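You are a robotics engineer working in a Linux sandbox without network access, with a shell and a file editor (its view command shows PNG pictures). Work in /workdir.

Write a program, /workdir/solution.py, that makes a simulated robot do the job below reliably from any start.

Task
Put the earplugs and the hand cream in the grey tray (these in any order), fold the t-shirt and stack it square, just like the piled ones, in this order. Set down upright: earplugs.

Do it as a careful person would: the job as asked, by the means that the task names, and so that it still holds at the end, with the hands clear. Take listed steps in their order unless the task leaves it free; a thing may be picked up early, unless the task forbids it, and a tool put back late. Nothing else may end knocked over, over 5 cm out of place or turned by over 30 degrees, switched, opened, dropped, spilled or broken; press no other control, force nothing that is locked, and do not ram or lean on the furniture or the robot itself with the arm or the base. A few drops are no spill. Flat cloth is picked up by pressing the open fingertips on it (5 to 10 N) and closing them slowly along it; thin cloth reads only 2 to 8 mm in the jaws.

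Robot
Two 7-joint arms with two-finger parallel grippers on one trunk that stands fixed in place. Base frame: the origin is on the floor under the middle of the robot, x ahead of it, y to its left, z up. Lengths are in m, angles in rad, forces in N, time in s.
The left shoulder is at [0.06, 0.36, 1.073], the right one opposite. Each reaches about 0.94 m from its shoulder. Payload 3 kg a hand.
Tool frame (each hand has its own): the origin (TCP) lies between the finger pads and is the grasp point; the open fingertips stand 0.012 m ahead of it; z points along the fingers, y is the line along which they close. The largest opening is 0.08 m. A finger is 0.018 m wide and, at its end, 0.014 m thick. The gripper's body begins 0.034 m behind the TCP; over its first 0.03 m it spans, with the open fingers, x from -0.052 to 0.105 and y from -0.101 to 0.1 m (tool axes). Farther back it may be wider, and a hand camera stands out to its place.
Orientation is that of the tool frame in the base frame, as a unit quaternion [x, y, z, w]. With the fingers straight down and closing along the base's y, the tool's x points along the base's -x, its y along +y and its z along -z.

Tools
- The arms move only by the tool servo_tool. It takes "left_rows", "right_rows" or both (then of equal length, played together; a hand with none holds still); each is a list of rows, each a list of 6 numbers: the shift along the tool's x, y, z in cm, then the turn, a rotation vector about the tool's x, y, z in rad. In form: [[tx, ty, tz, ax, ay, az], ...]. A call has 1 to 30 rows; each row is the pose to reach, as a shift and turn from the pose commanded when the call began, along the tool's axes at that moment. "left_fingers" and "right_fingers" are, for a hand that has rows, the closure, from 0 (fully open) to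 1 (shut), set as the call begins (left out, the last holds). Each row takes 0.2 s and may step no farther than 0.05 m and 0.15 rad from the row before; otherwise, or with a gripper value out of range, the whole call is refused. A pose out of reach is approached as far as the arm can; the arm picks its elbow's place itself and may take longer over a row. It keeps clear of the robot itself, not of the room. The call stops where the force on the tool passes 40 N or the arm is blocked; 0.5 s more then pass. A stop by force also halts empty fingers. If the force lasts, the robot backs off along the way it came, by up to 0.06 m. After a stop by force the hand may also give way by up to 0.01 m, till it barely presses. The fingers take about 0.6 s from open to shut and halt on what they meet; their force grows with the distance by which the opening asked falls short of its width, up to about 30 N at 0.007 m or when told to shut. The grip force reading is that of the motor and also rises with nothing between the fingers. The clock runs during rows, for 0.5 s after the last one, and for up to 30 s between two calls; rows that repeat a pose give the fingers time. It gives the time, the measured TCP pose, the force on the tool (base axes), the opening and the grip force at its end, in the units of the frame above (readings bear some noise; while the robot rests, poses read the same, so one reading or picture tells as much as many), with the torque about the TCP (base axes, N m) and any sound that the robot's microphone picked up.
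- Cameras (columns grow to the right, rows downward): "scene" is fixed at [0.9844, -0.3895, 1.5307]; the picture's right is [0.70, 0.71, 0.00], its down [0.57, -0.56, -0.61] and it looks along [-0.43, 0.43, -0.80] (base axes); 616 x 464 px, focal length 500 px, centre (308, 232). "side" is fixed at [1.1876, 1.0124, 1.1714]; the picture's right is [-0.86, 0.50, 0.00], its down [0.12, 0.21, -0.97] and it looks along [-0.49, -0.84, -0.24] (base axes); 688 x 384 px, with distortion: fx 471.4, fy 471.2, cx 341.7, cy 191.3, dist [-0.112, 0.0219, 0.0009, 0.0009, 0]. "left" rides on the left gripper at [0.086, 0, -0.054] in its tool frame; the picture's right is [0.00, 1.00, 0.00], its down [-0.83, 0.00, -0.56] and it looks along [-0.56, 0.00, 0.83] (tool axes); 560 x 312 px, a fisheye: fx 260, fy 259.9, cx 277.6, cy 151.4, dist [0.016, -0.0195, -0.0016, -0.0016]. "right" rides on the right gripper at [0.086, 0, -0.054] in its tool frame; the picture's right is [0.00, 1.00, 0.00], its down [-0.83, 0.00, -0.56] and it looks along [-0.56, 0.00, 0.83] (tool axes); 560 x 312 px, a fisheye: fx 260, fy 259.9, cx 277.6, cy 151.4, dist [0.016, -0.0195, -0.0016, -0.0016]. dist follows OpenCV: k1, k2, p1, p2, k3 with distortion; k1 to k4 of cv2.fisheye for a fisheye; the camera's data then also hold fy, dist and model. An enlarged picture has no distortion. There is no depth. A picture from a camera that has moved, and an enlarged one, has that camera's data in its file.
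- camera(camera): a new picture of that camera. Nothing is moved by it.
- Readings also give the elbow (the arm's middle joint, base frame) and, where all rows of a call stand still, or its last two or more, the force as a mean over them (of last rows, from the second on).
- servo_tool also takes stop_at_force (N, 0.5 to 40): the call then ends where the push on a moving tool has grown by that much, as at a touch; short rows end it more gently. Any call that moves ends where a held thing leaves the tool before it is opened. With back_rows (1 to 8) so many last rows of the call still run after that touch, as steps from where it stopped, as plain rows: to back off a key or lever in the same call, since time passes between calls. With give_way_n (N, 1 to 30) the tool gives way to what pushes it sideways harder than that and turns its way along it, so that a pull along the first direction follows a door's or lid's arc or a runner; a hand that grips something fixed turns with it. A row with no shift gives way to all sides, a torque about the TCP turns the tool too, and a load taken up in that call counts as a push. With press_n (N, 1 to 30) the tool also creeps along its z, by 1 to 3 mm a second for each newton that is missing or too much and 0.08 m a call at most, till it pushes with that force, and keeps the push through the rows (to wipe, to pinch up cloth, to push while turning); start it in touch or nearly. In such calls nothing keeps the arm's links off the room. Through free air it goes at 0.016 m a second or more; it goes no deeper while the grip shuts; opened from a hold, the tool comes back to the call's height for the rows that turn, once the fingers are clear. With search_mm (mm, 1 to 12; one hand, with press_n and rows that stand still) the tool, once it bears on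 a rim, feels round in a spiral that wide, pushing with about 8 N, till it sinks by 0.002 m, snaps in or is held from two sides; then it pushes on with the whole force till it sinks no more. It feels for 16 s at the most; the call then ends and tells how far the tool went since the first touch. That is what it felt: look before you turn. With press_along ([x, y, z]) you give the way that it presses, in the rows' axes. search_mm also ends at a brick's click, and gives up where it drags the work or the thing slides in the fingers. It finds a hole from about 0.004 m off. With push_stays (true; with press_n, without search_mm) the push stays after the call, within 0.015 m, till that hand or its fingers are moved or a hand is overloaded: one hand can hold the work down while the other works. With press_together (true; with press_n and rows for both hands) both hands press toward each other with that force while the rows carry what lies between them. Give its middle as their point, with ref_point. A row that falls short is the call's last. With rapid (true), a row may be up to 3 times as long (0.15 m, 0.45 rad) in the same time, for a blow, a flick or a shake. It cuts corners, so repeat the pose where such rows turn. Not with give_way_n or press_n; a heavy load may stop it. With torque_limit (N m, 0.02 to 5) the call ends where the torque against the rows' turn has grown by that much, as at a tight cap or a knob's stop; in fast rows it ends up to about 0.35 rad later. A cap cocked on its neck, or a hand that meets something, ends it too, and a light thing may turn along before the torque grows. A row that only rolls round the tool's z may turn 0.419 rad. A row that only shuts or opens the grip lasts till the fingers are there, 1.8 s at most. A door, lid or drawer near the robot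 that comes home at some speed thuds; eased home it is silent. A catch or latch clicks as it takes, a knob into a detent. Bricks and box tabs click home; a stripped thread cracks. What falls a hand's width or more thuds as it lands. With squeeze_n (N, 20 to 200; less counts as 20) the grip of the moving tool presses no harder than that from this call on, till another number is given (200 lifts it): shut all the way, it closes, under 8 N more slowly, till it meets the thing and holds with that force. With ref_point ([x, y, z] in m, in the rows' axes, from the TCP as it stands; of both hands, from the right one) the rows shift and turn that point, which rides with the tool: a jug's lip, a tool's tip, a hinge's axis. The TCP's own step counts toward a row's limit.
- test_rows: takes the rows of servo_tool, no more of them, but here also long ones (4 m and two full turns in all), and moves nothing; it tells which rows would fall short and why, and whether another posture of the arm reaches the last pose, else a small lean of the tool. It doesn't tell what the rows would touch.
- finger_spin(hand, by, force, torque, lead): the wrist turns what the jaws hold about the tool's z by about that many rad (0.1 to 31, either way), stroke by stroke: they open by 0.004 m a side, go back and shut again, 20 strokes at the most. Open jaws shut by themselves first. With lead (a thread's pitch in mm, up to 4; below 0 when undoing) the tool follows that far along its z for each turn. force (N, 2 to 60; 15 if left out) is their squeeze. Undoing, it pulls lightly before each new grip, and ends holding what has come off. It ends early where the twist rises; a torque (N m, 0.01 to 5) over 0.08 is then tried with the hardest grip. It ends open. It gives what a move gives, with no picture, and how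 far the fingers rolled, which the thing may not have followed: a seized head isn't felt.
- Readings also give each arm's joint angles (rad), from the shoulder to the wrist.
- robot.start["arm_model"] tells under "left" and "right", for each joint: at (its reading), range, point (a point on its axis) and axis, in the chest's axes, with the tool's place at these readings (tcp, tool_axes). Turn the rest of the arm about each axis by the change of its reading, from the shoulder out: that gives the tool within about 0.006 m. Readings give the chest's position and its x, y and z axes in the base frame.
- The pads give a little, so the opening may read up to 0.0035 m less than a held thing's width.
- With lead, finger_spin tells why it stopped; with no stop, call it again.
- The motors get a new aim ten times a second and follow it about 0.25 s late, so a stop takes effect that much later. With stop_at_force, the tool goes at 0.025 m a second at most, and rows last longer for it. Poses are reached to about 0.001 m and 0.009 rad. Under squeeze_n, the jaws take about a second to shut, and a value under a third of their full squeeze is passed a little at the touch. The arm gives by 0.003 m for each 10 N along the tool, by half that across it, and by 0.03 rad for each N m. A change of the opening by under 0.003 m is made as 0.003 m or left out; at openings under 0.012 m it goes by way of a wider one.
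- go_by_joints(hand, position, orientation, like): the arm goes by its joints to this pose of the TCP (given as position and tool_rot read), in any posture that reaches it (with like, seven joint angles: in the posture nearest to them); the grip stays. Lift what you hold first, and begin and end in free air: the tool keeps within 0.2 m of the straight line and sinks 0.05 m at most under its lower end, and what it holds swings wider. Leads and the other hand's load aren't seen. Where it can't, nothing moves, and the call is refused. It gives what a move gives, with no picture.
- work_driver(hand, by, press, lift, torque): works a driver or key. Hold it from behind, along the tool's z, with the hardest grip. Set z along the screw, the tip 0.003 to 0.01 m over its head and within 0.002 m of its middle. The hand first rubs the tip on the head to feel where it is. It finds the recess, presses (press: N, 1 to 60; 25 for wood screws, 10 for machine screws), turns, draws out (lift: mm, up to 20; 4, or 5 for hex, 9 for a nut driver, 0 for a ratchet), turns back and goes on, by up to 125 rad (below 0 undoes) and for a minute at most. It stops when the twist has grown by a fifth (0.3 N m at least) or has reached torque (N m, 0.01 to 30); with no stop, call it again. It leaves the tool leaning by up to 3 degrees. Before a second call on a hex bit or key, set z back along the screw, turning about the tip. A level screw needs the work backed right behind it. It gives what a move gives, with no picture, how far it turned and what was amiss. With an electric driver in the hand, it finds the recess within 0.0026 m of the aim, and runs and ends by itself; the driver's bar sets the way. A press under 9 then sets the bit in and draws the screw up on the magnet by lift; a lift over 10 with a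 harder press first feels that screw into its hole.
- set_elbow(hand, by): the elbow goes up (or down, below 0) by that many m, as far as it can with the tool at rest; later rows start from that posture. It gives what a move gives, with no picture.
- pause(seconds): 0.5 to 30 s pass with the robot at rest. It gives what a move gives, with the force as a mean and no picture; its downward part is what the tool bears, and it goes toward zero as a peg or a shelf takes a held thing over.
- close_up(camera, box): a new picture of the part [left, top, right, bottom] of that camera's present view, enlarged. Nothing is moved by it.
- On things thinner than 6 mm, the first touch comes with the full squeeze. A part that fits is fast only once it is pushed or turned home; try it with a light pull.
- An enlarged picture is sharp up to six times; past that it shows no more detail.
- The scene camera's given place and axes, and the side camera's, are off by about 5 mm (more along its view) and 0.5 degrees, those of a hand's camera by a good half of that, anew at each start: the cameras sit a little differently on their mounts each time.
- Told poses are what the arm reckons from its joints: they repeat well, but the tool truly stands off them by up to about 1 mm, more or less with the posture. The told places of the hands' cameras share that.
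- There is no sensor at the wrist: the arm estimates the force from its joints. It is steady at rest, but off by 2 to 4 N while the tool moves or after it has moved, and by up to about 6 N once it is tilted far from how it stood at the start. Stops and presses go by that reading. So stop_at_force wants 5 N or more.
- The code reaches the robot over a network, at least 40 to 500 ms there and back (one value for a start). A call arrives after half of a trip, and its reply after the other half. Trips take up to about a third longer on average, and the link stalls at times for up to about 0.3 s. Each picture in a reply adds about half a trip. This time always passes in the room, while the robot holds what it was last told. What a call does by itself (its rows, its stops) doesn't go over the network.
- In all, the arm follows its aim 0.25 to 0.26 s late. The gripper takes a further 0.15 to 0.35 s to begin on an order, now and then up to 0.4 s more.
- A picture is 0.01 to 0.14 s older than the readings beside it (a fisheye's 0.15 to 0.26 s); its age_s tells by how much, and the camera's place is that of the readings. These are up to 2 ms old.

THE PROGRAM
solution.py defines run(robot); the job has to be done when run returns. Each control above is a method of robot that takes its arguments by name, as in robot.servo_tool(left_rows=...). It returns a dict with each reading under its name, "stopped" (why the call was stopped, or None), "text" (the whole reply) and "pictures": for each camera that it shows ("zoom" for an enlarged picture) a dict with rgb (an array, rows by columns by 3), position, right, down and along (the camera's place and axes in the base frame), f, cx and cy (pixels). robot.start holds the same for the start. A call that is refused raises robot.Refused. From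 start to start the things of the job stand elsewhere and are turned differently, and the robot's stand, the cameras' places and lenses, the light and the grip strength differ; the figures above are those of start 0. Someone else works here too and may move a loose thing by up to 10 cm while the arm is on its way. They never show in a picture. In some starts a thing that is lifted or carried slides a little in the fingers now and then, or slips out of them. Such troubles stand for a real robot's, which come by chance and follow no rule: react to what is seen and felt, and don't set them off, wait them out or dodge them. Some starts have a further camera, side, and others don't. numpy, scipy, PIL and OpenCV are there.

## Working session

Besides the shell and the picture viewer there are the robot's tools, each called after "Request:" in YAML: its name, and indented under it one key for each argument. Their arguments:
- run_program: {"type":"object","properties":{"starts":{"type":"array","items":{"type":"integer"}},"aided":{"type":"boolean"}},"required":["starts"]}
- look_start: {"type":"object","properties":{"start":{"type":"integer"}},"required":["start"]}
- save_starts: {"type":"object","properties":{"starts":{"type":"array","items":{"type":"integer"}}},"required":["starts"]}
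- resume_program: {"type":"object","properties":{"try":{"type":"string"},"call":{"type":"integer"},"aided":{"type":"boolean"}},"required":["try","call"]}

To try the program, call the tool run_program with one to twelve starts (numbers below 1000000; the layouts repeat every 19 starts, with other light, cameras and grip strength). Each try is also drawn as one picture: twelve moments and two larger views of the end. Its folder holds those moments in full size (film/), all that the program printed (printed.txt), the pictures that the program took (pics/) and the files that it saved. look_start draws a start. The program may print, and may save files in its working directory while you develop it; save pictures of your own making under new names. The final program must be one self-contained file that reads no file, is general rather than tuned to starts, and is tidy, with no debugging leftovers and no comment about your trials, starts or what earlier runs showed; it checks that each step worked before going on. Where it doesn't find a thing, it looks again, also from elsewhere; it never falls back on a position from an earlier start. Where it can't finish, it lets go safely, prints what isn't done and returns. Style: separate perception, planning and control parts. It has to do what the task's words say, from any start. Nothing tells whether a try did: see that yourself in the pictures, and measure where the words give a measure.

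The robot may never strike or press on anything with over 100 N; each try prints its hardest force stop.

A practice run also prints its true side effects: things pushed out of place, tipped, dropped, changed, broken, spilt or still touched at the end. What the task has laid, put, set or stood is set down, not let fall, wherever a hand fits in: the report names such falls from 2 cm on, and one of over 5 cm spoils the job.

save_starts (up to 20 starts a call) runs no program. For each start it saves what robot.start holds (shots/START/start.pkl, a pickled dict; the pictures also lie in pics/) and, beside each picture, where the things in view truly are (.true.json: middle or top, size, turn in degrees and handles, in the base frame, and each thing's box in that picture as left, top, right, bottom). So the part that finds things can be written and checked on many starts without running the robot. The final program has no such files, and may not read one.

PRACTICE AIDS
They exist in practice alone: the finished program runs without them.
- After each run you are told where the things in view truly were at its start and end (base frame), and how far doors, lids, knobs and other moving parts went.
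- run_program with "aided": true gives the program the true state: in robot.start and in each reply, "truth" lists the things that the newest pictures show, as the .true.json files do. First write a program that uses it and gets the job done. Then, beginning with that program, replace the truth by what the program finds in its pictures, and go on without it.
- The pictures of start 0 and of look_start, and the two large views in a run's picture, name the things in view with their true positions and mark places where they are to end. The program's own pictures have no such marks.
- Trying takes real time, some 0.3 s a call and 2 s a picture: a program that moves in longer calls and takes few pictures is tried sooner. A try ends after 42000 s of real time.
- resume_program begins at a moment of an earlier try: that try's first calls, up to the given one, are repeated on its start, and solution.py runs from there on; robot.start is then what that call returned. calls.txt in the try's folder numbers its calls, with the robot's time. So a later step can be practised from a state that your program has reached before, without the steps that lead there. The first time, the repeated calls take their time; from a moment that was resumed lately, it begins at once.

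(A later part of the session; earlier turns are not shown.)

View /workdir/v/m.png

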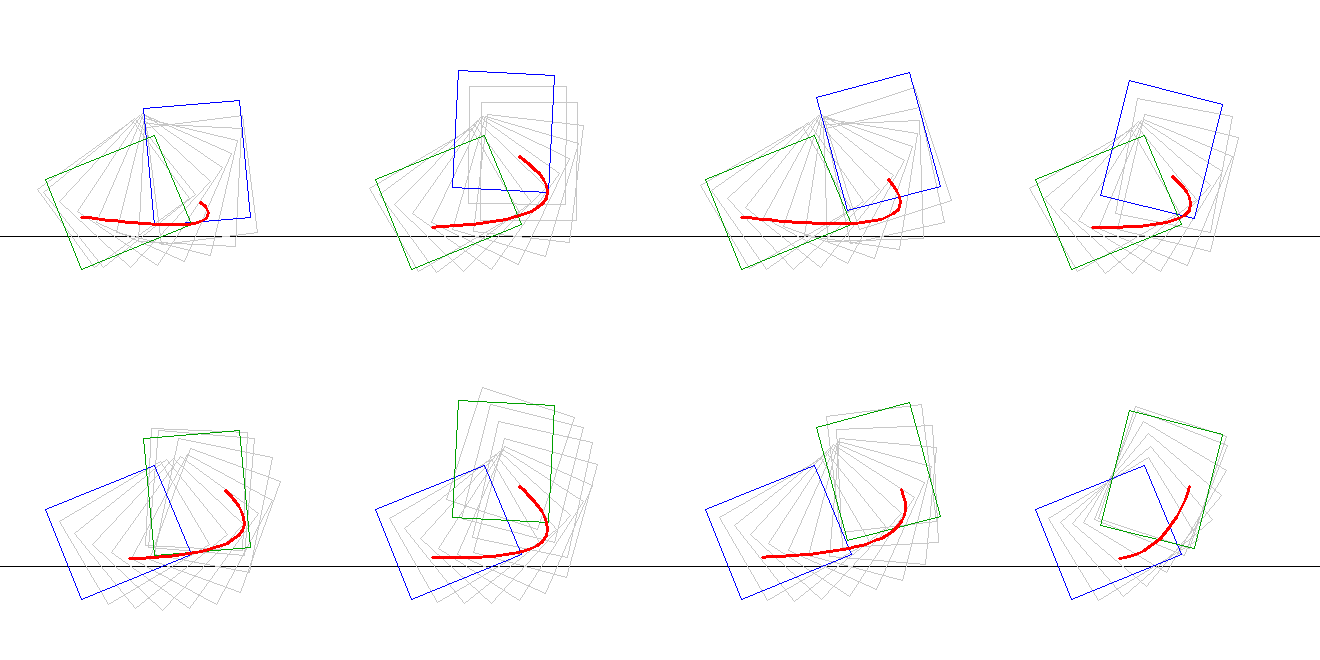

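```bash
cd /workdir && wc -l src/* && cat src/a_base.py src/c_plan.py
```

```text
   86 src/a_base.py
  395 src/b_see.py
  142 src/c_plan.py
   90 src/d_ctl.py
  387 src/e_job.py
 1100 total
"""Put two jars into a tray, then fold a t-shirt and stack it on a pile of folded ones.

The shirt is spread by its cuffs, turned over by its hem, folded in half by its shoulders and
folded in thirds as it is laid on the pile. That takes both hands and a clear table, so the tray
is slid aside and the pile is slid within reach of both arms; both are put back afterwards.

Lengths are in metres, in the base frame; angles on the table are in degrees from x towards y.
"""
from collections import namedtuple

import cv2
import numpy as np
from scipy.optimize import least_squares
from scipy.spatial.transform import Rotation

HANDS = ("left", "right")
SHOULDER = {"left": np.array([0.06, 0.36, 1.073]), "right": np.array([0.06, -0.36, 1.073])}
FINGERTIP = 0.012
FULL_OPENING = 0.08

Pose = namedtuple("Pose", "point axes")
Place = namedtuple("Place", "centre angle")
Bench = namedtuple("Bench", "z front left")
Jar = namedtuple("Jar", "name colour radius height grip slot turn")
Box = namedtuple("Box", "place length width")
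Outline = namedtuple("Outline", "map find_ends reaches tolerance notch")
Corner = namedtuple("Corner", "point turn inward index")
Swing = namedtuple("Swing", "rows pace poses")

# grip: height of the grasp; slot: place along the tray; turn: hand's yaw against the tray.
JARS = (Jar("hand cream", "green", 0.026, 0.030, grip=0.022, slot=-0.015, turn=-90),
        Jar("earplugs", "orange", 0.0225, 0.047, grip=0.037, slot=0.046, turn=0))
TRAY_LENGTH, TRAY_WIDTH, TRAY_HEIGHT, TRAY_WALL = 0.167, 0.096, 0.025, 0.003
ROUGH_BENCH_HEIGHT = 0.74
ROUGH_PILE_HEIGHT = 0.035


class Trouble(Exception):
    """A step did not work."""


# ------------------------------------------------------------------------------------ geometry

def unit(angle):
    angle = np.radians(angle)
    return np.stack([np.cos(angle), np.sin(angle)], -1)


def heading(vector):
    vector = np.asarray(vector)
    return np.degrees(np.arctan2(vector[..., 1], vector[..., 0]))


def wrap(angle, period=360):
    return (angle + period / 2) % period - period / 2


def cross(a, b):
    return a[..., 0] * b[..., 1] - a[..., 1] * b[..., 0]


def distance(a, b):
    return np.linalg.norm(np.subtract(a, b), axis=-1)


def lifted(xy, z):
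    xy = np.asarray(xy, float)
    return np.concatenate([xy, np.full(xy.shape[:-1] + (1,), z)], -1)


def spot(place, along, across):
    """The point that lies so far along and to the left of a place."""
    along, across = np.asarray(along)[..., None], np.asarray(across)[..., None]
    return place.centre + along * unit(place.angle) + across * unit(place.angle + 90)


def local(place, points):
    """The inverse of spot: distances along and to the left."""
    offset = np.asarray(points) - place.centre
    return offset @ unit(place.angle), offset @ unit(place.angle + 90)


def rectangle(place, length, width):
    return spot(place, np.array([1, -1, -1, 1]) * length / 2, np.array([1, 1, -1, -1]) * width / 2)


# ------------------------------------------------------------------------------------ planning

EASY_STRETCH, FULL_STRETCH = 0.69, 0.705
PILE_GYRATION = (0.125, 0.145, 0.165)


def pose(xy, z, yaw=0, tilt=0, toward=None):
    """A hand pointing down, turned by yaw, its fingers leaning by tilt toward a heading."""
    lean = np.append(unit((yaw if toward is None else toward) - 90), 0) * np.radians(tilt)
    turn = Rotation.from_rotvec(lean) * Rotation.from_euler("z", yaw, degrees=True)
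    return Pose(lifted(xy, z), turn.as_matrix() @ np.diag([-1.0, 1, -1]))


def shifted(start, by):
    return Pose(start.point + by, start.axes)


def raised(start, by):
    return shifted(start, (0, 0, by))


def stretch(hand, target):
    """The distance from the shoulder to the wrist's centre at a pose."""
    flange = target.point - 0.2104 * target.axes[:, 2] - SHOULDER[hand]
    axial = flange @ target.axes[:, 2]
    return np.hypot(axial, np.linalg.norm(flange - axial * target.axes[:, 2]) - 0.088)


def reaching(hand, xy, z, yaw=None, tilt=0, limit=EASY_STRETCH):
    """A pose that leans away from the shoulder by tilt, or as much more as it takes to get there."""
    outward = heading(xy - SHOULDER[hand][:2])
    poses = [pose(xy, z, outward if yaw is None else yaw, lean, outward) for lean in range(tilt, 90, 2)]
    stretches = np.array([stretch(hand, target) for target in poses])
    return poses[np.argmax(stretches <= max(limit, stretches.min() + 0.002))]


def abreast(x, y, z, half_span, tilt=0, yaws=(-90, 90)):
    """Both hands side by side, as when they hold up a cloth."""
    return {hand: reaching(hand, np.array([x, y + side * half_span]), z, yaw, tilt)
            for hand, side, yaw in zip(HANDS, (1, -1), yaws)}


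def in_line(middle, angle, z, half_span, tilt=0):
    """Both hands on a line; the angle points from the right hand to the left one."""
    return {"left": reaching("left", middle + half_span * unit(angle), z, angle - 180, tilt, 0.70),
            "right": reaching("right", middle - half_span * unit(angle), z, angle + 25, tilt, 0.70)}


def fingertips_at(target, gap):
    """The pose that has the lower edge of its fingertips a gap above the target's point."""
    lean = np.arccos(np.clip(-target.axes[2, 2], -1, 1))
    height = FINGERTIP * np.cos(lean) + 0.009 * np.sin(lean)
    return shifted(target, np.append(-FINGERTIP * target.axes[:2, 2], gap + height))


def plan_tracks(starts, legs, step):
    """The poses of each hand, row by row. A leg is a Swing or just the poses to go to."""
    paces = {"even": lambda s: s, "soft": lambda s: (1 - np.cos(np.pi * s)) / 2,
             "start": lambda s: 1 - np.cos(np.pi * s / 2), "stop": lambda s: np.sin(np.pi * s / 2)}
    legs = [leg if isinstance(leg, Swing) else Swing(None, "even", leg) for leg in legs]
    tracks = {hand: [starts[hand]] for hand in HANDS if any(hand in leg.poses for leg in legs)}
    for rows, pace, poses in legs:
        ways = {}
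        for hand, track in tracks.items():
            start, end = track[-1], poses.get(hand, track[-1])
            ways[hand] = start, end.point - start.point, Rotation.from_matrix(start.axes.T @ end.axes).as_rotvec()
        rows = rows or max(int(max(np.linalg.norm(shift) / step, np.linalg.norm(turn) / 0.14)) + 1
                           for _, shift, turn in ways.values())
        for hand, (start, shift, turn) in ways.items():
            tracks[hand] += [Pose(start.point + s * shift, start.axes @ Rotation.from_rotvec(s * turn).as_matrix())
                             for s in paces[pace](np.arange(1, rows + 1) / rows)]
    return tracks


def tray_slot(jar, tray):
    return spot(tray, jar.slot, 0), tray.angle + jar.turn


def plan_jar_grasp(jar, centre, tray, obstacles, bench):
    """The yaw and tilt that keep the open fingers clear and reach both the jar and its slot."""
    slot, slot_yaw = tray_slot(jar, tray)
    best, best_cost = None, np.inf
    for yaw in range(-135, 76, 15):
        for tilt in range(0, 31, 5):
            grasp, drop = (pose(*way, tilt) for way in ((centre, bench.z + jar.grip, yaw), (slot, bench.z + jar.grip, slot_yaw)))
            if max(stretch("left", grasp), stretch("left", drop)) <= FULL_STRETCH:
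                fingers = centre + np.outer([-0.05, 0.05], unit(yaw + 90))
                room = distance(obstacles[:, None], fingers).min(initial=0.035)
                cost = tilt / 1500 + abs(yaw - slot_yaw) / 30000 - room
                if cost < best_cost:
                    best, best_cost = (yaw, tilt), cost
                break
    return best


def lies_in_tray(jar, centre, tray):
    along, across = local(tray, centre)
    return abs(along) < TRAY_LENGTH / 2 - jar.radius + 0.005 and abs(across) < TRAY_WIDTH / 2 - jar.radius + 0.005


def tray_hold(tray, bench):
    """The pose that takes the tray by the near end of its left wall."""
    return pose(spot(tray, 0.022 - TRAY_LENGTH / 2, (TRAY_WIDTH - TRAY_WALL) / 2), bench.z + 0.021, tray.angle)


def plan_drag(pile, goal, bench, left_limit):
    """Where to press on the pile and the curve to drag that point along, as places of the finger.

    The pile turns about the finger as a trailer does. Curves are tried for several spreads of its
    friction, and the shortest one that ends at the goal's angle for all of them is taken.
    """
    start = pile.place
    pins = np.array([(0, 0)] + [(0.11 * size * a, 0.08 * size * b) for size in (0.3, 0.6, 1)
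                                for a in (-1, 0, 1) for b in (-1, 0, 1) if a or b])
    bends = Grid((-0.36, 0.37), (-0.36, 0.37), 0.04).points.reshape(-1, 2)
    pins, bends = np.repeat(pins, len(bends), 0), np.tile(bends, (len(pins), 1))
    first, last = spot(start, *pins.T), spot(goal, *pins.T)
    s = np.linspace(0, 1, 25)[:, None, None]
    curves = first + s * (last - first) + 2 * s * (1 - s) * bends
    arm, bearing = np.linalg.norm(pins, axis=1), heading(pins)
    angles = [np.full((len(PILE_GYRATION), len(pins)), float(start.angle))]
    for step in np.diff(curves, axis=0):
        lever = arm[:, None] * unit(angles[-1] + bearing)
        angles.append(angles[-1] + np.degrees(cross(lever, step) / (np.square(PILE_GYRATION)[:, None] + arm ** 2)))
    miss = np.mean(wrap(angles[-1] - goal.angle) ** 2, 0)
    angles = np.array(angles)[:, 1]
    centres = curves - arm[:, None] * unit(angles + bearing)
    sweep = centres[..., 1] + abs(unit(angles)[..., ::-1]) @ [pile.length / 2, pile.width / 2]
    excess = [distance(curves, SHOULDER["right"][:2]) - 0.785,
              bench.front + 0.03 - curves[..., 0],
              min(bench.front + 0.07, start.centre[0]) - centres[..., 0],
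              min(start.centre[1], goal.centre[1]) - 0.1 - centres[..., 1],
              sweep - np.maximum(left_limit, np.maximum(sweep[0], sweep[-1]))]
    length = distance(curves[1:], curves[:-1]).sum(0)
    best = np.argmin(miss / 36 + length / 0.12 + arm / 0.2 + 400 * np.clip(excess, 0, None).max(1).sum(0))
    count = int(length[best] / 0.02) + 3
    way = np.r_[0, np.cumsum(distance(curves[1:, best], curves[:-1, best]))] + 1e-6 * np.arange(len(s))
    x, y, angle = (np.interp(np.linspace(0, way[-1], count), way, values)
                   for values in (*curves[:, best].T, angles[:, best]))
    return [Place(np.array(point), turn - angle.mean()) for *point, turn in zip(x, y, angle)]
```

```bash
cd /workdir && cat src/b_see.py
```

```text
# ---------------------------------------------------------------------------------- perception

class Picture:
    """A hand camera's picture, as maps that are positive where a colour shows."""

    def __init__(self, data, opening, z, mount_shift=(0, 0, 0)):
        self.data = data
        self.axes = np.array([data["right"], data["down"], data["along"]], float)
        self.eye = data["position"] + np.asarray(mount_shift) @ self.axes
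        rgb = data["rgb"].astype(np.float32) + 3
        self.maps = {"seen": self._clear_view(opening).astype(np.float32), "rgb": rgb}
        table = self.sample("rgb", lifted(Grid((0.56, 1.1), (-0.9, 0.5), 0.01).points, z)).reshape(-1, 3)
        table = table[np.isfinite(table[:, 0])]
        if len(table) < 20:
            table = rgb.reshape(-1, 3)
        white = np.median(table[table.sum(1) >= np.percentile(table.sum(1), 70)], 0)
        red, green, blue = np.moveaxis(rgb / white, -1, 0)
        self.maps["blue"] = np.minimum(blue - 1.45 * red, blue - 1.1 * green)
        self.maps["orange"] = np.minimum.reduce([red - 1.2 * green, red - 1.5 * blue, green - 1.15 * blue])
        self.maps["green"] = np.minimum(green - 1.35 * red, green - 1.2 * blue)
        self.maps["light"] = (red + green + blue) / 3

    def _clear_view(self, opening):
        """The pixels that lie inside the lens circle and are not hidden by the fingers."""
        data = self.data
        rows, columns = np.indices(data["rgb"].shape[:2])
        u, v = (columns - data["cx"]) / data["f"], (rows - data["cy"]) / data["f"]
        between_fingers = (abs(u) < 4 * opening - 0.06) & (v < 0.48)
        return (np.hypot(u, v) < 1.04) & ((v < 0.2) | between_fingers) & (rows > 0)

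    def pixels(self, points):
        data = self.data
        x, y, z = np.moveaxis((points - self.eye) @ self.axes.T, -1, 0)
        radius = np.hypot(x, y) + 1e-9
        angle = np.minimum(np.arctan2(radius, z), 1.3)
        scale = angle * np.polyval([*data["dist"][::-1], 1], angle ** 2) / radius
        return data["cx"] + data["f"] * x * scale, data["cy"] + data["fy"] * y * scale

    def sample(self, name, points):
        """A map's values at a two-dimensional array of points; nan where they are out of view."""
        u, v = (c.astype(np.float32) for c in self.pixels(points))
        values = cv2.remap(self.maps[name].astype(np.float32), u, v, cv2.INTER_LINEAR)
        values[cv2.remap(self.maps["seen"], u, v, cv2.INTER_LINEAR) < 0.99] = np.nan
        return values

    def shadow(self, points, z):
        """Where points appear on the level plane at height z."""
        offset = points - self.eye
        return (self.eye + offset * (z - self.eye[2]) / offset[..., 2:])[..., :2]


class Grid:
    """A raster over a part of the table, with x along its rows and y down its columns."""

    def __init__(self, xs, ys, cell):
        self.origin, self.cell = np.array([xs[0], ys[0]]), cell
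        self.points = np.stack(np.meshgrid(np.arange(*xs, cell), np.arange(*ys, cell)), -1)
        self.x, self.y = self.points[..., 0], self.points[..., 1]

    @classmethod
    def around(cls, centre, reach, cell):
        return cls((centre[0] - reach, centre[0] + reach), (centre[1] - reach, centre[1] + reach), cell)

    def view(self, pictures, name, z):
        """A map seen from above; the nearest camera counts most."""
        total, weights = 0, 1e-12
        for picture in pictures:
            values = picture.sample(name, lifted(self.points, z))
            weight = np.isfinite(values) * np.exp(-distance(self.points, picture.eye[:2]) / 0.06)
            total, weights = total + weight * np.nan_to_num(values), weights + weight
        return np.where(weights > 1e-11, total / weights, np.nan)

    def hull(self, points):
        """The mask of the points' convex hull."""
        corners = cv2.convexHull(np.round((points - self.origin) / self.cell * 16).astype(np.int32))
        return cv2.fillConvexPoly(np.zeros(self.x.shape, np.uint8), corners, 1, shift=4) > 0

    def _disc(self, size):
        return cv2.getStructuringElement(cv2.MORPH_ELLIPSE, (int(size / self.cell) | 1,) * 2)

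    def opened(self, mask, size):
        return cv2.morphologyEx(mask.astype(np.uint8), cv2.MORPH_OPEN, self._disc(size)) > 0

    def grown(self, mask, by):
        return cv2.dilate(mask.astype(np.uint8), self._disc(2 * by)) > 0

    def outlines(self, mask, least_area):
        """The anticlockwise outlines of a mask's patches, largest first."""
        found = cv2.findContours(mask.astype(np.uint8), cv2.RETR_EXTERNAL, cv2.CHAIN_APPROX_NONE)[0]
        found = [self.origin + self.cell * contour[::-1, 0] for contour in found]
        return sorted((line for line in found if area(line) > least_area), key=area, reverse=True)


def area(outline):
    return cross(outline, np.roll(outline, -1, 0)).sum() / 2


def bounding_box(outline):
    centre, (length, width), angle = cv2.minAreaRect(outline.astype(np.float32))
    if width > length:
        length, width, angle = width, length, angle + 90
    return Box(Place(np.array(centre), wrap(angle, 180)), length, width)


def climb(score, start, steps, rounds=5):
    """The parameters near start with the best score, by a search with halving steps."""
    best, top = np.array(start, float), score(start)
    moves = np.vstack([np.diag(steps), -np.diag(steps)])
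    for _ in range(rounds):
        for _ in range(20):
            scores = [score(best + move) for move in moves]
            if max(scores) <= top:
                break
            best, top = best + moves[np.argmax(scores)], max(scores)
        moves = moves / 2
    return best


def find_mount_shift(picture, tool):
    """How far the camera sits from its told place, in its own axes, going by the open pads."""
    pads = tool.point + np.array([[0.0007, side * FULL_OPENING / 2, 0.0176] for side in (-1, 1)]) @ tool.axes.T
    value = picture.data["rgb"].max(2).astype(np.float32)
    value /= np.percentile(value[100:200], 90)
    seen = []
    for side, u, v in zip((-1, 1), *picture.pixels(pads)):
        left, top = int(u) - 55 + 12 * side, int(v) - 25
        window = cv2.resize(value[top:top + 80, left:left + 110], None, fx=4, fy=4)
        dark = cv2.morphologyEx((window < 0.33).astype(np.uint8), cv2.MORPH_OPEN, np.ones((25, 25), np.uint8))
        count, labels, stats, _ = cv2.connectedComponentsWithStats(dark)
        if count < 2:
            return None
        pad = labels == 1 + np.argmax(stats[1:, cv2.CC_STAT_AREA])
        inner = np.flatnonzero(pad.any(0))[0 if side > 0 else -1]
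        tip = np.median(pad.take(inner + side * np.arange(50, 90, 4), 1, mode="clip").argmax(0))
        seen.append([left + inner / 4, top + tip / 4])

    def misfit(shift):
        return np.transpose(picture.pixels(pads - shift @ picture.axes)).ravel() - np.ravel(seen)

    fit = least_squares(misfit, np.zeros(3), x_scale=0.001)
    return fit.x if abs(fit.fun).max() < 1.5 and np.linalg.norm(fit.x) < 0.015 else None


def find_bench(pictures, z):
    """The table's front and left edges: long straight steps from its bright top to the floor."""
    grid = Grid((0.4, 0.85), (-0.3, 0.9), 0.002)
    light = grid.view(pictures, "light", z)
    rise = np.nan_to_num(light[:, 4:] - light[:, :-4]).clip(-0.15, 0.15).mean(0)
    front = grid.x[0, 2 + middle_of_peak(rise)]
    fall = np.nan_to_num(light[:-4] - light[4:]).clip(-0.15, 0.15)[:, grid.x[0] > front].mean(1)
    left = grid.y[2 + middle_of_peak(fall), 0]
    return Bench(z, front, left) if min(rise.max(), fall.max()) > 0.04 else None


def middle_of_peak(values):
    return np.argmax(np.convolve(values, [1, 2, 3, 2, 1], "same"))


def bench_grid(bench, cell):
    return Grid((bench.front + 0.004, 1.1), (-1.05, bench.left - 0.004), cell)


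def find_bare_spot(pictures, bench):
    """The bare spot near the left arm that lies farthest from every thing on the table."""
    grid = bench_grid(bench, 0.005)
    taken = grid.opened(~(grid.view(pictures, "light", bench.z) > 0.8), 0.015)
    room = cv2.distanceTransform((~taken).astype(np.uint8), cv2.DIST_L2, 3) * grid.cell
    handy = (grid.x > bench.front + 0.03) & (grid.y < bench.left - 0.03)
    handy &= distance(grid.points, SHOULDER["left"][:2]) < 0.76
    return grid.points.reshape(-1, 2)[np.argmax(room * handy)]


def find_jar(picture, bench, jar):
    """A jar's centre and whether it looks upright, or None."""
    wide = Grid((bench.front - 0.02, 1.1), (-0.5, bench.left + 0.02), 0.002)
    middle = bench.z + jar.height / 2
    mask = wide.grown(wide.opened(wide.view([picture], jar.colour, middle) > 0.02, 0.006), 0.006)
    patches = [line for line in wide.outlines(mask, 1.5 * jar.radius ** 2) if area(line) < 0.012]
    if not patches:
        return None
    grid = Grid.around(patches[0].mean(0), 0.08, 0.001)
    colour = grid.view([picture], jar.colour, middle)
    coloured = grid.opened(colour > 0, 0.003)
    if not coloured.any():
        return None
    evidence = np.where(grid.hull(grid.points[coloured]), 1, -0.6) * np.isfinite(colour)
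    ring = jar.radius * unit(np.arange(0, 360, 15))

    def silhouette(centre, heights=(0.002, jar.height)):
        rims = np.vstack([lifted(centre + ring, bench.z + height) for height in heights])
        return grid.hull(picture.shadow(rims, middle))

    centre = climb(lambda c: evidence[silhouette(c)].sum(), grid.points[coloured].mean(0), [0.008] * 2)
    lid, whole = silhouette(centre, [jar.height]), silhouette(centre)
    if np.isfinite(colour[whole]).mean() < 0.8:
        return None
    return centre, coloured[lid].mean() > 0.65 and (coloured & ~whole).sum() < 0.15 * whole.sum()


def fit_box(picture, guess, kind, foot, top, resize=False):
    """Fit a box that stands between two heights to its outline; also gives the share that fits."""
    (centre, angle), length, width = guess
    for reach in kind.reaches:
        offsets = np.arange(-reach, reach, 0.001)
        slopes, misses, in_view = [], [], 0
        for side, (depth, span) in enumerate([(length, width), (width, length)] * 2):
            edge = Place(centre + unit(angle + 90 * side) * depth / 2, angle + 90 * side)
            stations = np.linspace(-0.42, 0.42, 15)
            stations = span * stations[abs(stations) >= kind.notch * (side == 0)]
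            faces_camera = local(edge, picture.eye[:2])[0] > 0
            points = lifted(spot(edge, offsets[None], stations[:, None]), foot if faces_camera else top)
            for station, profile in zip(stations, picture.sample(kind.map, points)):
                in_view += np.isfinite(profile[abs(offsets) < 0.006]).all()
                ends = kind.find_ends(profile)
                if len(ends):
                    slopes.append([*unit(edge.angle), -station, resize * (1 - side % 2) / 2, resize * (side % 2) / 2])
                    misses.append(min(offsets[ends] + 0.0005, key=abs))
        if len(misses) < 15:
            return guess, 0
        slopes, misses, weights = np.array(slopes), np.array(misses), np.ones(len(misses))
        for _ in range(15):
            change = np.linalg.solve(slopes.T * weights @ slopes + 1e-6 * np.eye(5), slopes.T * weights @ misses)
            weights = 1 / (1 + ((slopes @ change - misses) / kind.tolerance) ** 2)
        centre, angle = centre + change[:2], angle + np.degrees(change[2])
        length, width = length + change[3], width + change[4]
    return Box(Place(centre, angle), length, width), (weights > 0.3).sum() / max(in_view, 25)


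def best_fit(picture, guesses, kind, foot, top):
    """The best of the fits from several guesses, or None if none is good."""
    best, best_share = None, 0.55
    for guess in guesses:
        box, share = fit_box(picture, guess, kind, foot, top)
        if share > best_share:
            best, best_share = box, share
        if share > 0.8:
            break
    return best


def variations(box, shift):
    centre, angle = box.place
    changes = [(0, 0), (0, 20), (0, -20)] + [(shift * unit(way), 0) for way in (0, 90, 180, 270)]
    return [box._replace(place=Place(centre + move, angle + turn)) for move, turn in changes]


def cloth_ends(blue):
    """Where cloth gives way to something else along a profile."""
    return [i for i in np.flatnonzero((blue[:-1] > 0) & (blue[1:] <= 0))
            if (blue[max(i - 8, 0):i] > 0).all() and not (blue[i + 1:i + 8] > 0).any()]


def wall_ends(light):
    """Where a dark wall gives way to the table along a profile."""
    step = np.nan_to_num((light[5:] - light[:-5]) * (light[:-5] < 0.62) * (light[5:] > 0.55))
    return [np.argmax(step) + 2] if step.max() > 0.1 else []


PILE_OUTLINE = Outline("blue", cloth_ends, reaches=(0.07, 0.045, 0.03, 0.02), tolerance=0.004, notch=0.28)
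TRAY_OUTLINE = Outline("light", wall_ends, reaches=(0.035, 0.02, 0.01), tolerance=0.002, notch=0)


def find_tray(picture, bench, guess=None):
    """The tray's place, or None. With a guess, a view of a part of it is enough."""
    guesses = [guess]
    if guess is None:
        grid = bench_grid(bench, 0.002)
        coloured = np.any([grid.view([picture], name, bench.z) > 0 for name in ("blue", "orange", "green")], 0)
        dark = (grid.view([picture], "light", bench.z) < 0.58) & ~grid.grown(grid.opened(coloured, 0.006), 0.01)
        guesses = [bounding_box(patch).place for patch in grid.outlines(grid.grown(dark, 0.006), 0.004)[:3]]
    boxes = [box for place in guesses for box in variations(Box(place, TRAY_LENGTH, TRAY_WIDTH), 0.03)]
    tray = best_fit(picture, boxes, TRAY_OUTLINE, bench.z, bench.z + TRAY_HEIGHT)
    return tray and tray.place._replace(angle=wrap(tray.place.angle, 180))


def cloth_outlines(pictures, bench, height, grid=None, pile=None):
    """The outlines of the blue cloth, seen at a height above the table, without the pile."""
    grid = grid or Grid((bench.front - 0.05, 1.15), (-1.05, 0.6), 0.002)
    mask = grid.view(pictures, "blue", bench.z + height) > 0
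    if pile:
        top = lifted(rectangle(pile.place, pile.length + 0.04, pile.width + 0.02), bench.z + ROUGH_PILE_HEIGHT)
        seen = [picture.shadow(top, bench.z + height) for picture in pictures[-1:]]
        mask &= ~grid.hull(np.vstack([top[:, :2], *seen]))
    return grid.outlines(grid.opened(mask, 2.5 * grid.cell), 0.01)


def follow_pile(picture, bench, guess, height=ROUGH_PILE_HEIGHT):
    """A pile of known size near where it is expected, or None."""
    return best_fit(picture, variations(guess, 0.07), PILE_OUTLINE, bench.z + 0.008, bench.z + height)


def find_pile(picture, bench):
    """The pile: the patch of cloth that fills a rectangle. Its angle points to the collar."""
    for outline in cloth_outlines([picture], bench, ROUGH_PILE_HEIGHT):
        place, length, width = bounding_box(outline)
        if area(outline) > 0.85 * length * width and 0.2 < width and length < 0.45:
            along, across = local(place, outline)
            middle = along[abs(across) < 0.02]
            if middle.max() + middle.min() > 0:
                place = place._replace(angle=wrap(place.angle + 180))
            pile, share = fit_box(picture, Box(place, length, width), PILE_OUTLINE,
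                                  bench.z + 0.008, bench.z + ROUGH_PILE_HEIGHT, resize=True)
            if share > 0.6:
                return pile
    return None


def evenly(outline, spacing=0.002):
    """An outline, lightly smoothed, with evenly spaced points."""
    smooth = np.mean([np.roll(outline, shift, 0) for shift in range(-2, 3)], 0)
    closed = np.vstack([smooth, smooth[:1]])
    way = np.r_[0, np.cumsum(distance(closed[1:], closed[:-1]))]
    stations = np.arange(0, way[-1], spacing)
    return np.stack([np.interp(stations, way, closed[:, axis]) for axis in (0, 1)], -1)


def corners(line, scale, least_turn):
    """The convex corners of an evenly spaced outline, judged over legs of the given length."""
    leg = max(2, round(scale / distance(line[0], line[1])))
    before, after = line - np.roll(line, leg, 0), np.roll(line, -leg, 0) - line
    turn = wrap(heading(after) - heading(before))
    peak = np.max([np.roll(turn, shift) for shift in range(-leg, leg + 1)], 0)
    return [Corner(line[i], turn[i], heading(before[i]) + turn[i] / 2 + 90, i)
            for i in np.flatnonzero((turn >= peak) & (turn > least_turn))]


def corner_pairs(line, found, shortest, longest):
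    """Pairs of corners on the side facing the robot, with the outline's depth between them."""
    for left in found:
        for right in found:
            span = right.point - left.point
            if shortest < np.linalg.norm(span) < longest and abs(wrap(heading(span) + 90)) < 30:
                place = Place((left.point + right.point) / 2, wrap(heading(span) + 90))
                between = np.roll(line, -left.index, 0)[:(right.index - left.index) % len(line)]
                yield place, np.linalg.norm(span), local(place, between)[0]


def find_cuffs(outline):
    """The two cuffs of the dropped shirt: the corner nearest to the robot and the one beside it."""
    line = evenly(outline, 0.001)
    blunt = corners(line, 0.03, 55)
    if not blunt:
        return None
    first = min(blunt, key=lambda corner: corner.point[0])
    beside = [corner for corner in corners(line, 0.009, 30) if 0.07 < distance(corner.point, first.point) < 0.16]
    if not beside:
        return None
    return sorted([first, max(beside, key=lambda corner: corner.turn)], key=lambda corner: -corner.point[1])


def find_hem(outline):
    """The straight edge that faces the robot: the place of its middle and its length."""
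    line = evenly(outline)
    edges = [(place, length) for place, length, depth in corner_pairs(line, corners(line, 0.04, 50), 0.38, 0.56)
             if abs(depth).max() < 0.025]
    return min(edges, key=lambda edge: edge[0].centre[0], default=None)


def find_collar(outline):
    """The place midway between the collar's two tips, with the angle that points down the shirt."""
    line = evenly(outline)
    necks = [place for place, _, depth in corner_pairs(line, corners(line, 0.02, 25), 0.12, 0.19)
             if 0.007 < depth.max() < 0.06 and depth.min() > -0.006]
    return min(necks, key=lambda place: place.centre[0], default=None)


def extent(outline, place, across, band=0.006):
    """How far along a place the outline begins and ends at a distance to its left."""
    along, side = local(place, outline)
    along = along[abs(side - across) < band]
    return (along.min(), along.max()) if len(along) else (np.nan, np.nan)


def find_laid_hem(pictures, bench, y):
    """How far ahead the hem lies while the hands hold the rest of the shirt above it."""
    grid = Grid((bench.front - 0.04, 0.7), (y - 0.2, y + 0.2), 0.002)
    blue = grid.view(pictures, "blue", bench.z + 0.004)
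    ends = [np.flatnonzero((row[:-1] <= 0) & (row[1:] > 0)) for row in blue]
    ends = [grid.x[0, found[-1]] for found in ends if len(found)]
    hem = np.median(ends) if len(ends) > 20 else bench.front
    return hem if hem > bench.front + 0.004 else bench.front - 0.02


def find_print(pictures, outline, z):
    """The place of the white lettering on the shirt's chest, or None."""
    grid = Grid.around(outline.mean(0), 0.25, 0.002)
    inside = ~grid.grown(~grid.hull(outline), 0.035)
    white = grid.opened(grid.view(pictures, "light", z) > 0.75, 0.004) & inside
    patches = grid.outlines(grid.grown(white, 0.01), 0.004)
    if not patches:
        return None
    place = bounding_box(patches[0]).place
    return place._replace(angle=wrap(place.angle + 90, 180))
```

```bash
cd /workdir && cat src/d_ctl.py
```

```text
# ------------------------------------------------------------------------------------- control

class Arms:
    """Moves the two hands and keeps the latest readings."""

    def __init__(self, robot):
        self.robot, self.reading = robot, robot.start

    def pose(self, hand):
        return Pose(np.array(self.reading[hand + "_position"], float),
                    Rotation.from_quat(self.reading[hand + "_tool_rot"]).as_matrix())

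    def opening(self, hand):
        return self.reading[hand + "_opening"]

    def push(self, hand):
        return self.reading[hand + "_ft_force"][2]

    def _servo(self, rows, openings, options):
        call = {hand + "_rows": hand_rows for hand, hand_rows in rows.items()}
        call.update({hand + "_fingers": float(np.clip(1 - opening / FULL_OPENING, 0, 1))
                     for hand, opening in (openings or {}).items() if hand in rows})
        try:
            self.reading = self.robot.servo_tool(**call, **options)
        except self.robot.Refused as refusal:
            raise Trouble(f"a move was refused: {refusal}") from refusal
        return self.reading["stopped"]

    def move(self, *legs, openings=None, step=0.048, **options):
        """Follow the legs. Tells whether a touch that was felt for ended the move."""
        tracks = plan_tracks({hand: self.pose(hand) for hand in HANDS}, legs, step)
        for first in range(0, len(next(iter(tracks.values()))) - 1, 30):
            rows = {}
            for hand, track in tracks.items():
                base = track[first]
                rows[hand] = [[*(100 * (point - base.point) @ base.axes).tolist(),
                               *Rotation.from_matrix(base.axes.T @ axes).as_rotvec().tolist()]
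                              for point, axes in track[first + 1:first + 31]]
            rapid = any(distance(a.point, b.point) > 0.0495 or Rotation.from_matrix(a.axes.T @ b.axes).magnitude() > 0.148
                        for track in tracks.values() for a, b in zip(track[first:first + 30], track[first + 1:]))
            stopped = self._servo(rows, openings, dict(options, rapid=True) if rapid else options)
            if stopped and "stop_at_force" in options:
                return True
            if stopped:
                raise Trouble(f"a move was stopped: {stopped}")
        for hand, track in tracks.items():
            if distance(self.pose(hand).point, track[-1].point) > 0.03:
                raise Trouble(f"the {hand} hand did not get where it should")
        return False

    def stay(self, hands, rows=1, openings=None, **options):
        self._servo({hand: [[0.0] * 6] * rows for hand in hands}, openings, options)

    def set_fingers(self, hands, opening, **options):
        self.stay(hands, openings={hand: opening for hand in hands}, **options)

    def rise(self, hands, by):
        self.move({hand: raised(self.pose(hand), by) for hand in hands})

    def release(self, hands, opening, away=(0, 0, 0.08)):
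        self.set_fingers(hands, opening)
        self.move({hand: shifted(self.pose(hand), away) for hand in hands})

    def touch_down(self, hands, force):
        """Creep down until each hand presses on what lies under it."""
        for _ in range(6):
            self.stay(hands, 3, press_n=force)
            if min(self.push(hand) for hand in hands) > force / 2:
                return
        raise Trouble("nothing was felt under the fingers")

    def pinch(self, targets, opening=0.04, thickness=0.004, force=7):
        """Press the open fingertips on cloth at the targets and close them along it."""
        contacts = {hand: fingertips_at(target, thickness) for hand, target in targets.items()}
        self.move(*({hand: raised(contact, gap) for hand, contact in contacts.items()} for gap in (0.05, 0.016, 0.005, 0)),
                  openings={hand: opening for hand in targets})
        self.touch_down(list(targets), force)
        self.set_fingers(list(targets), 0, press_n=force, squeeze_n=200)

    def drag(self, hand, places, top):
        """Press on a thing whose top is about that high and slide it. Tells the height felt."""
        start = pose(places[0].centre, top + FINGERTIP, places[0].angle)
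        self.move(*({hand: raised(start, gap)} for gap in (0.07, 0.025, 0.01)), openings={hand: 0.02})
        self.touch_down([hand], 6)
        z = self.pose(hand).point[2]
        self.move(*({hand: pose(place.centre, z, place.angle)} for place in places[1:]), press_n=10)
        self.rise([hand], 0.08)
        return z - FINGERTIP
```

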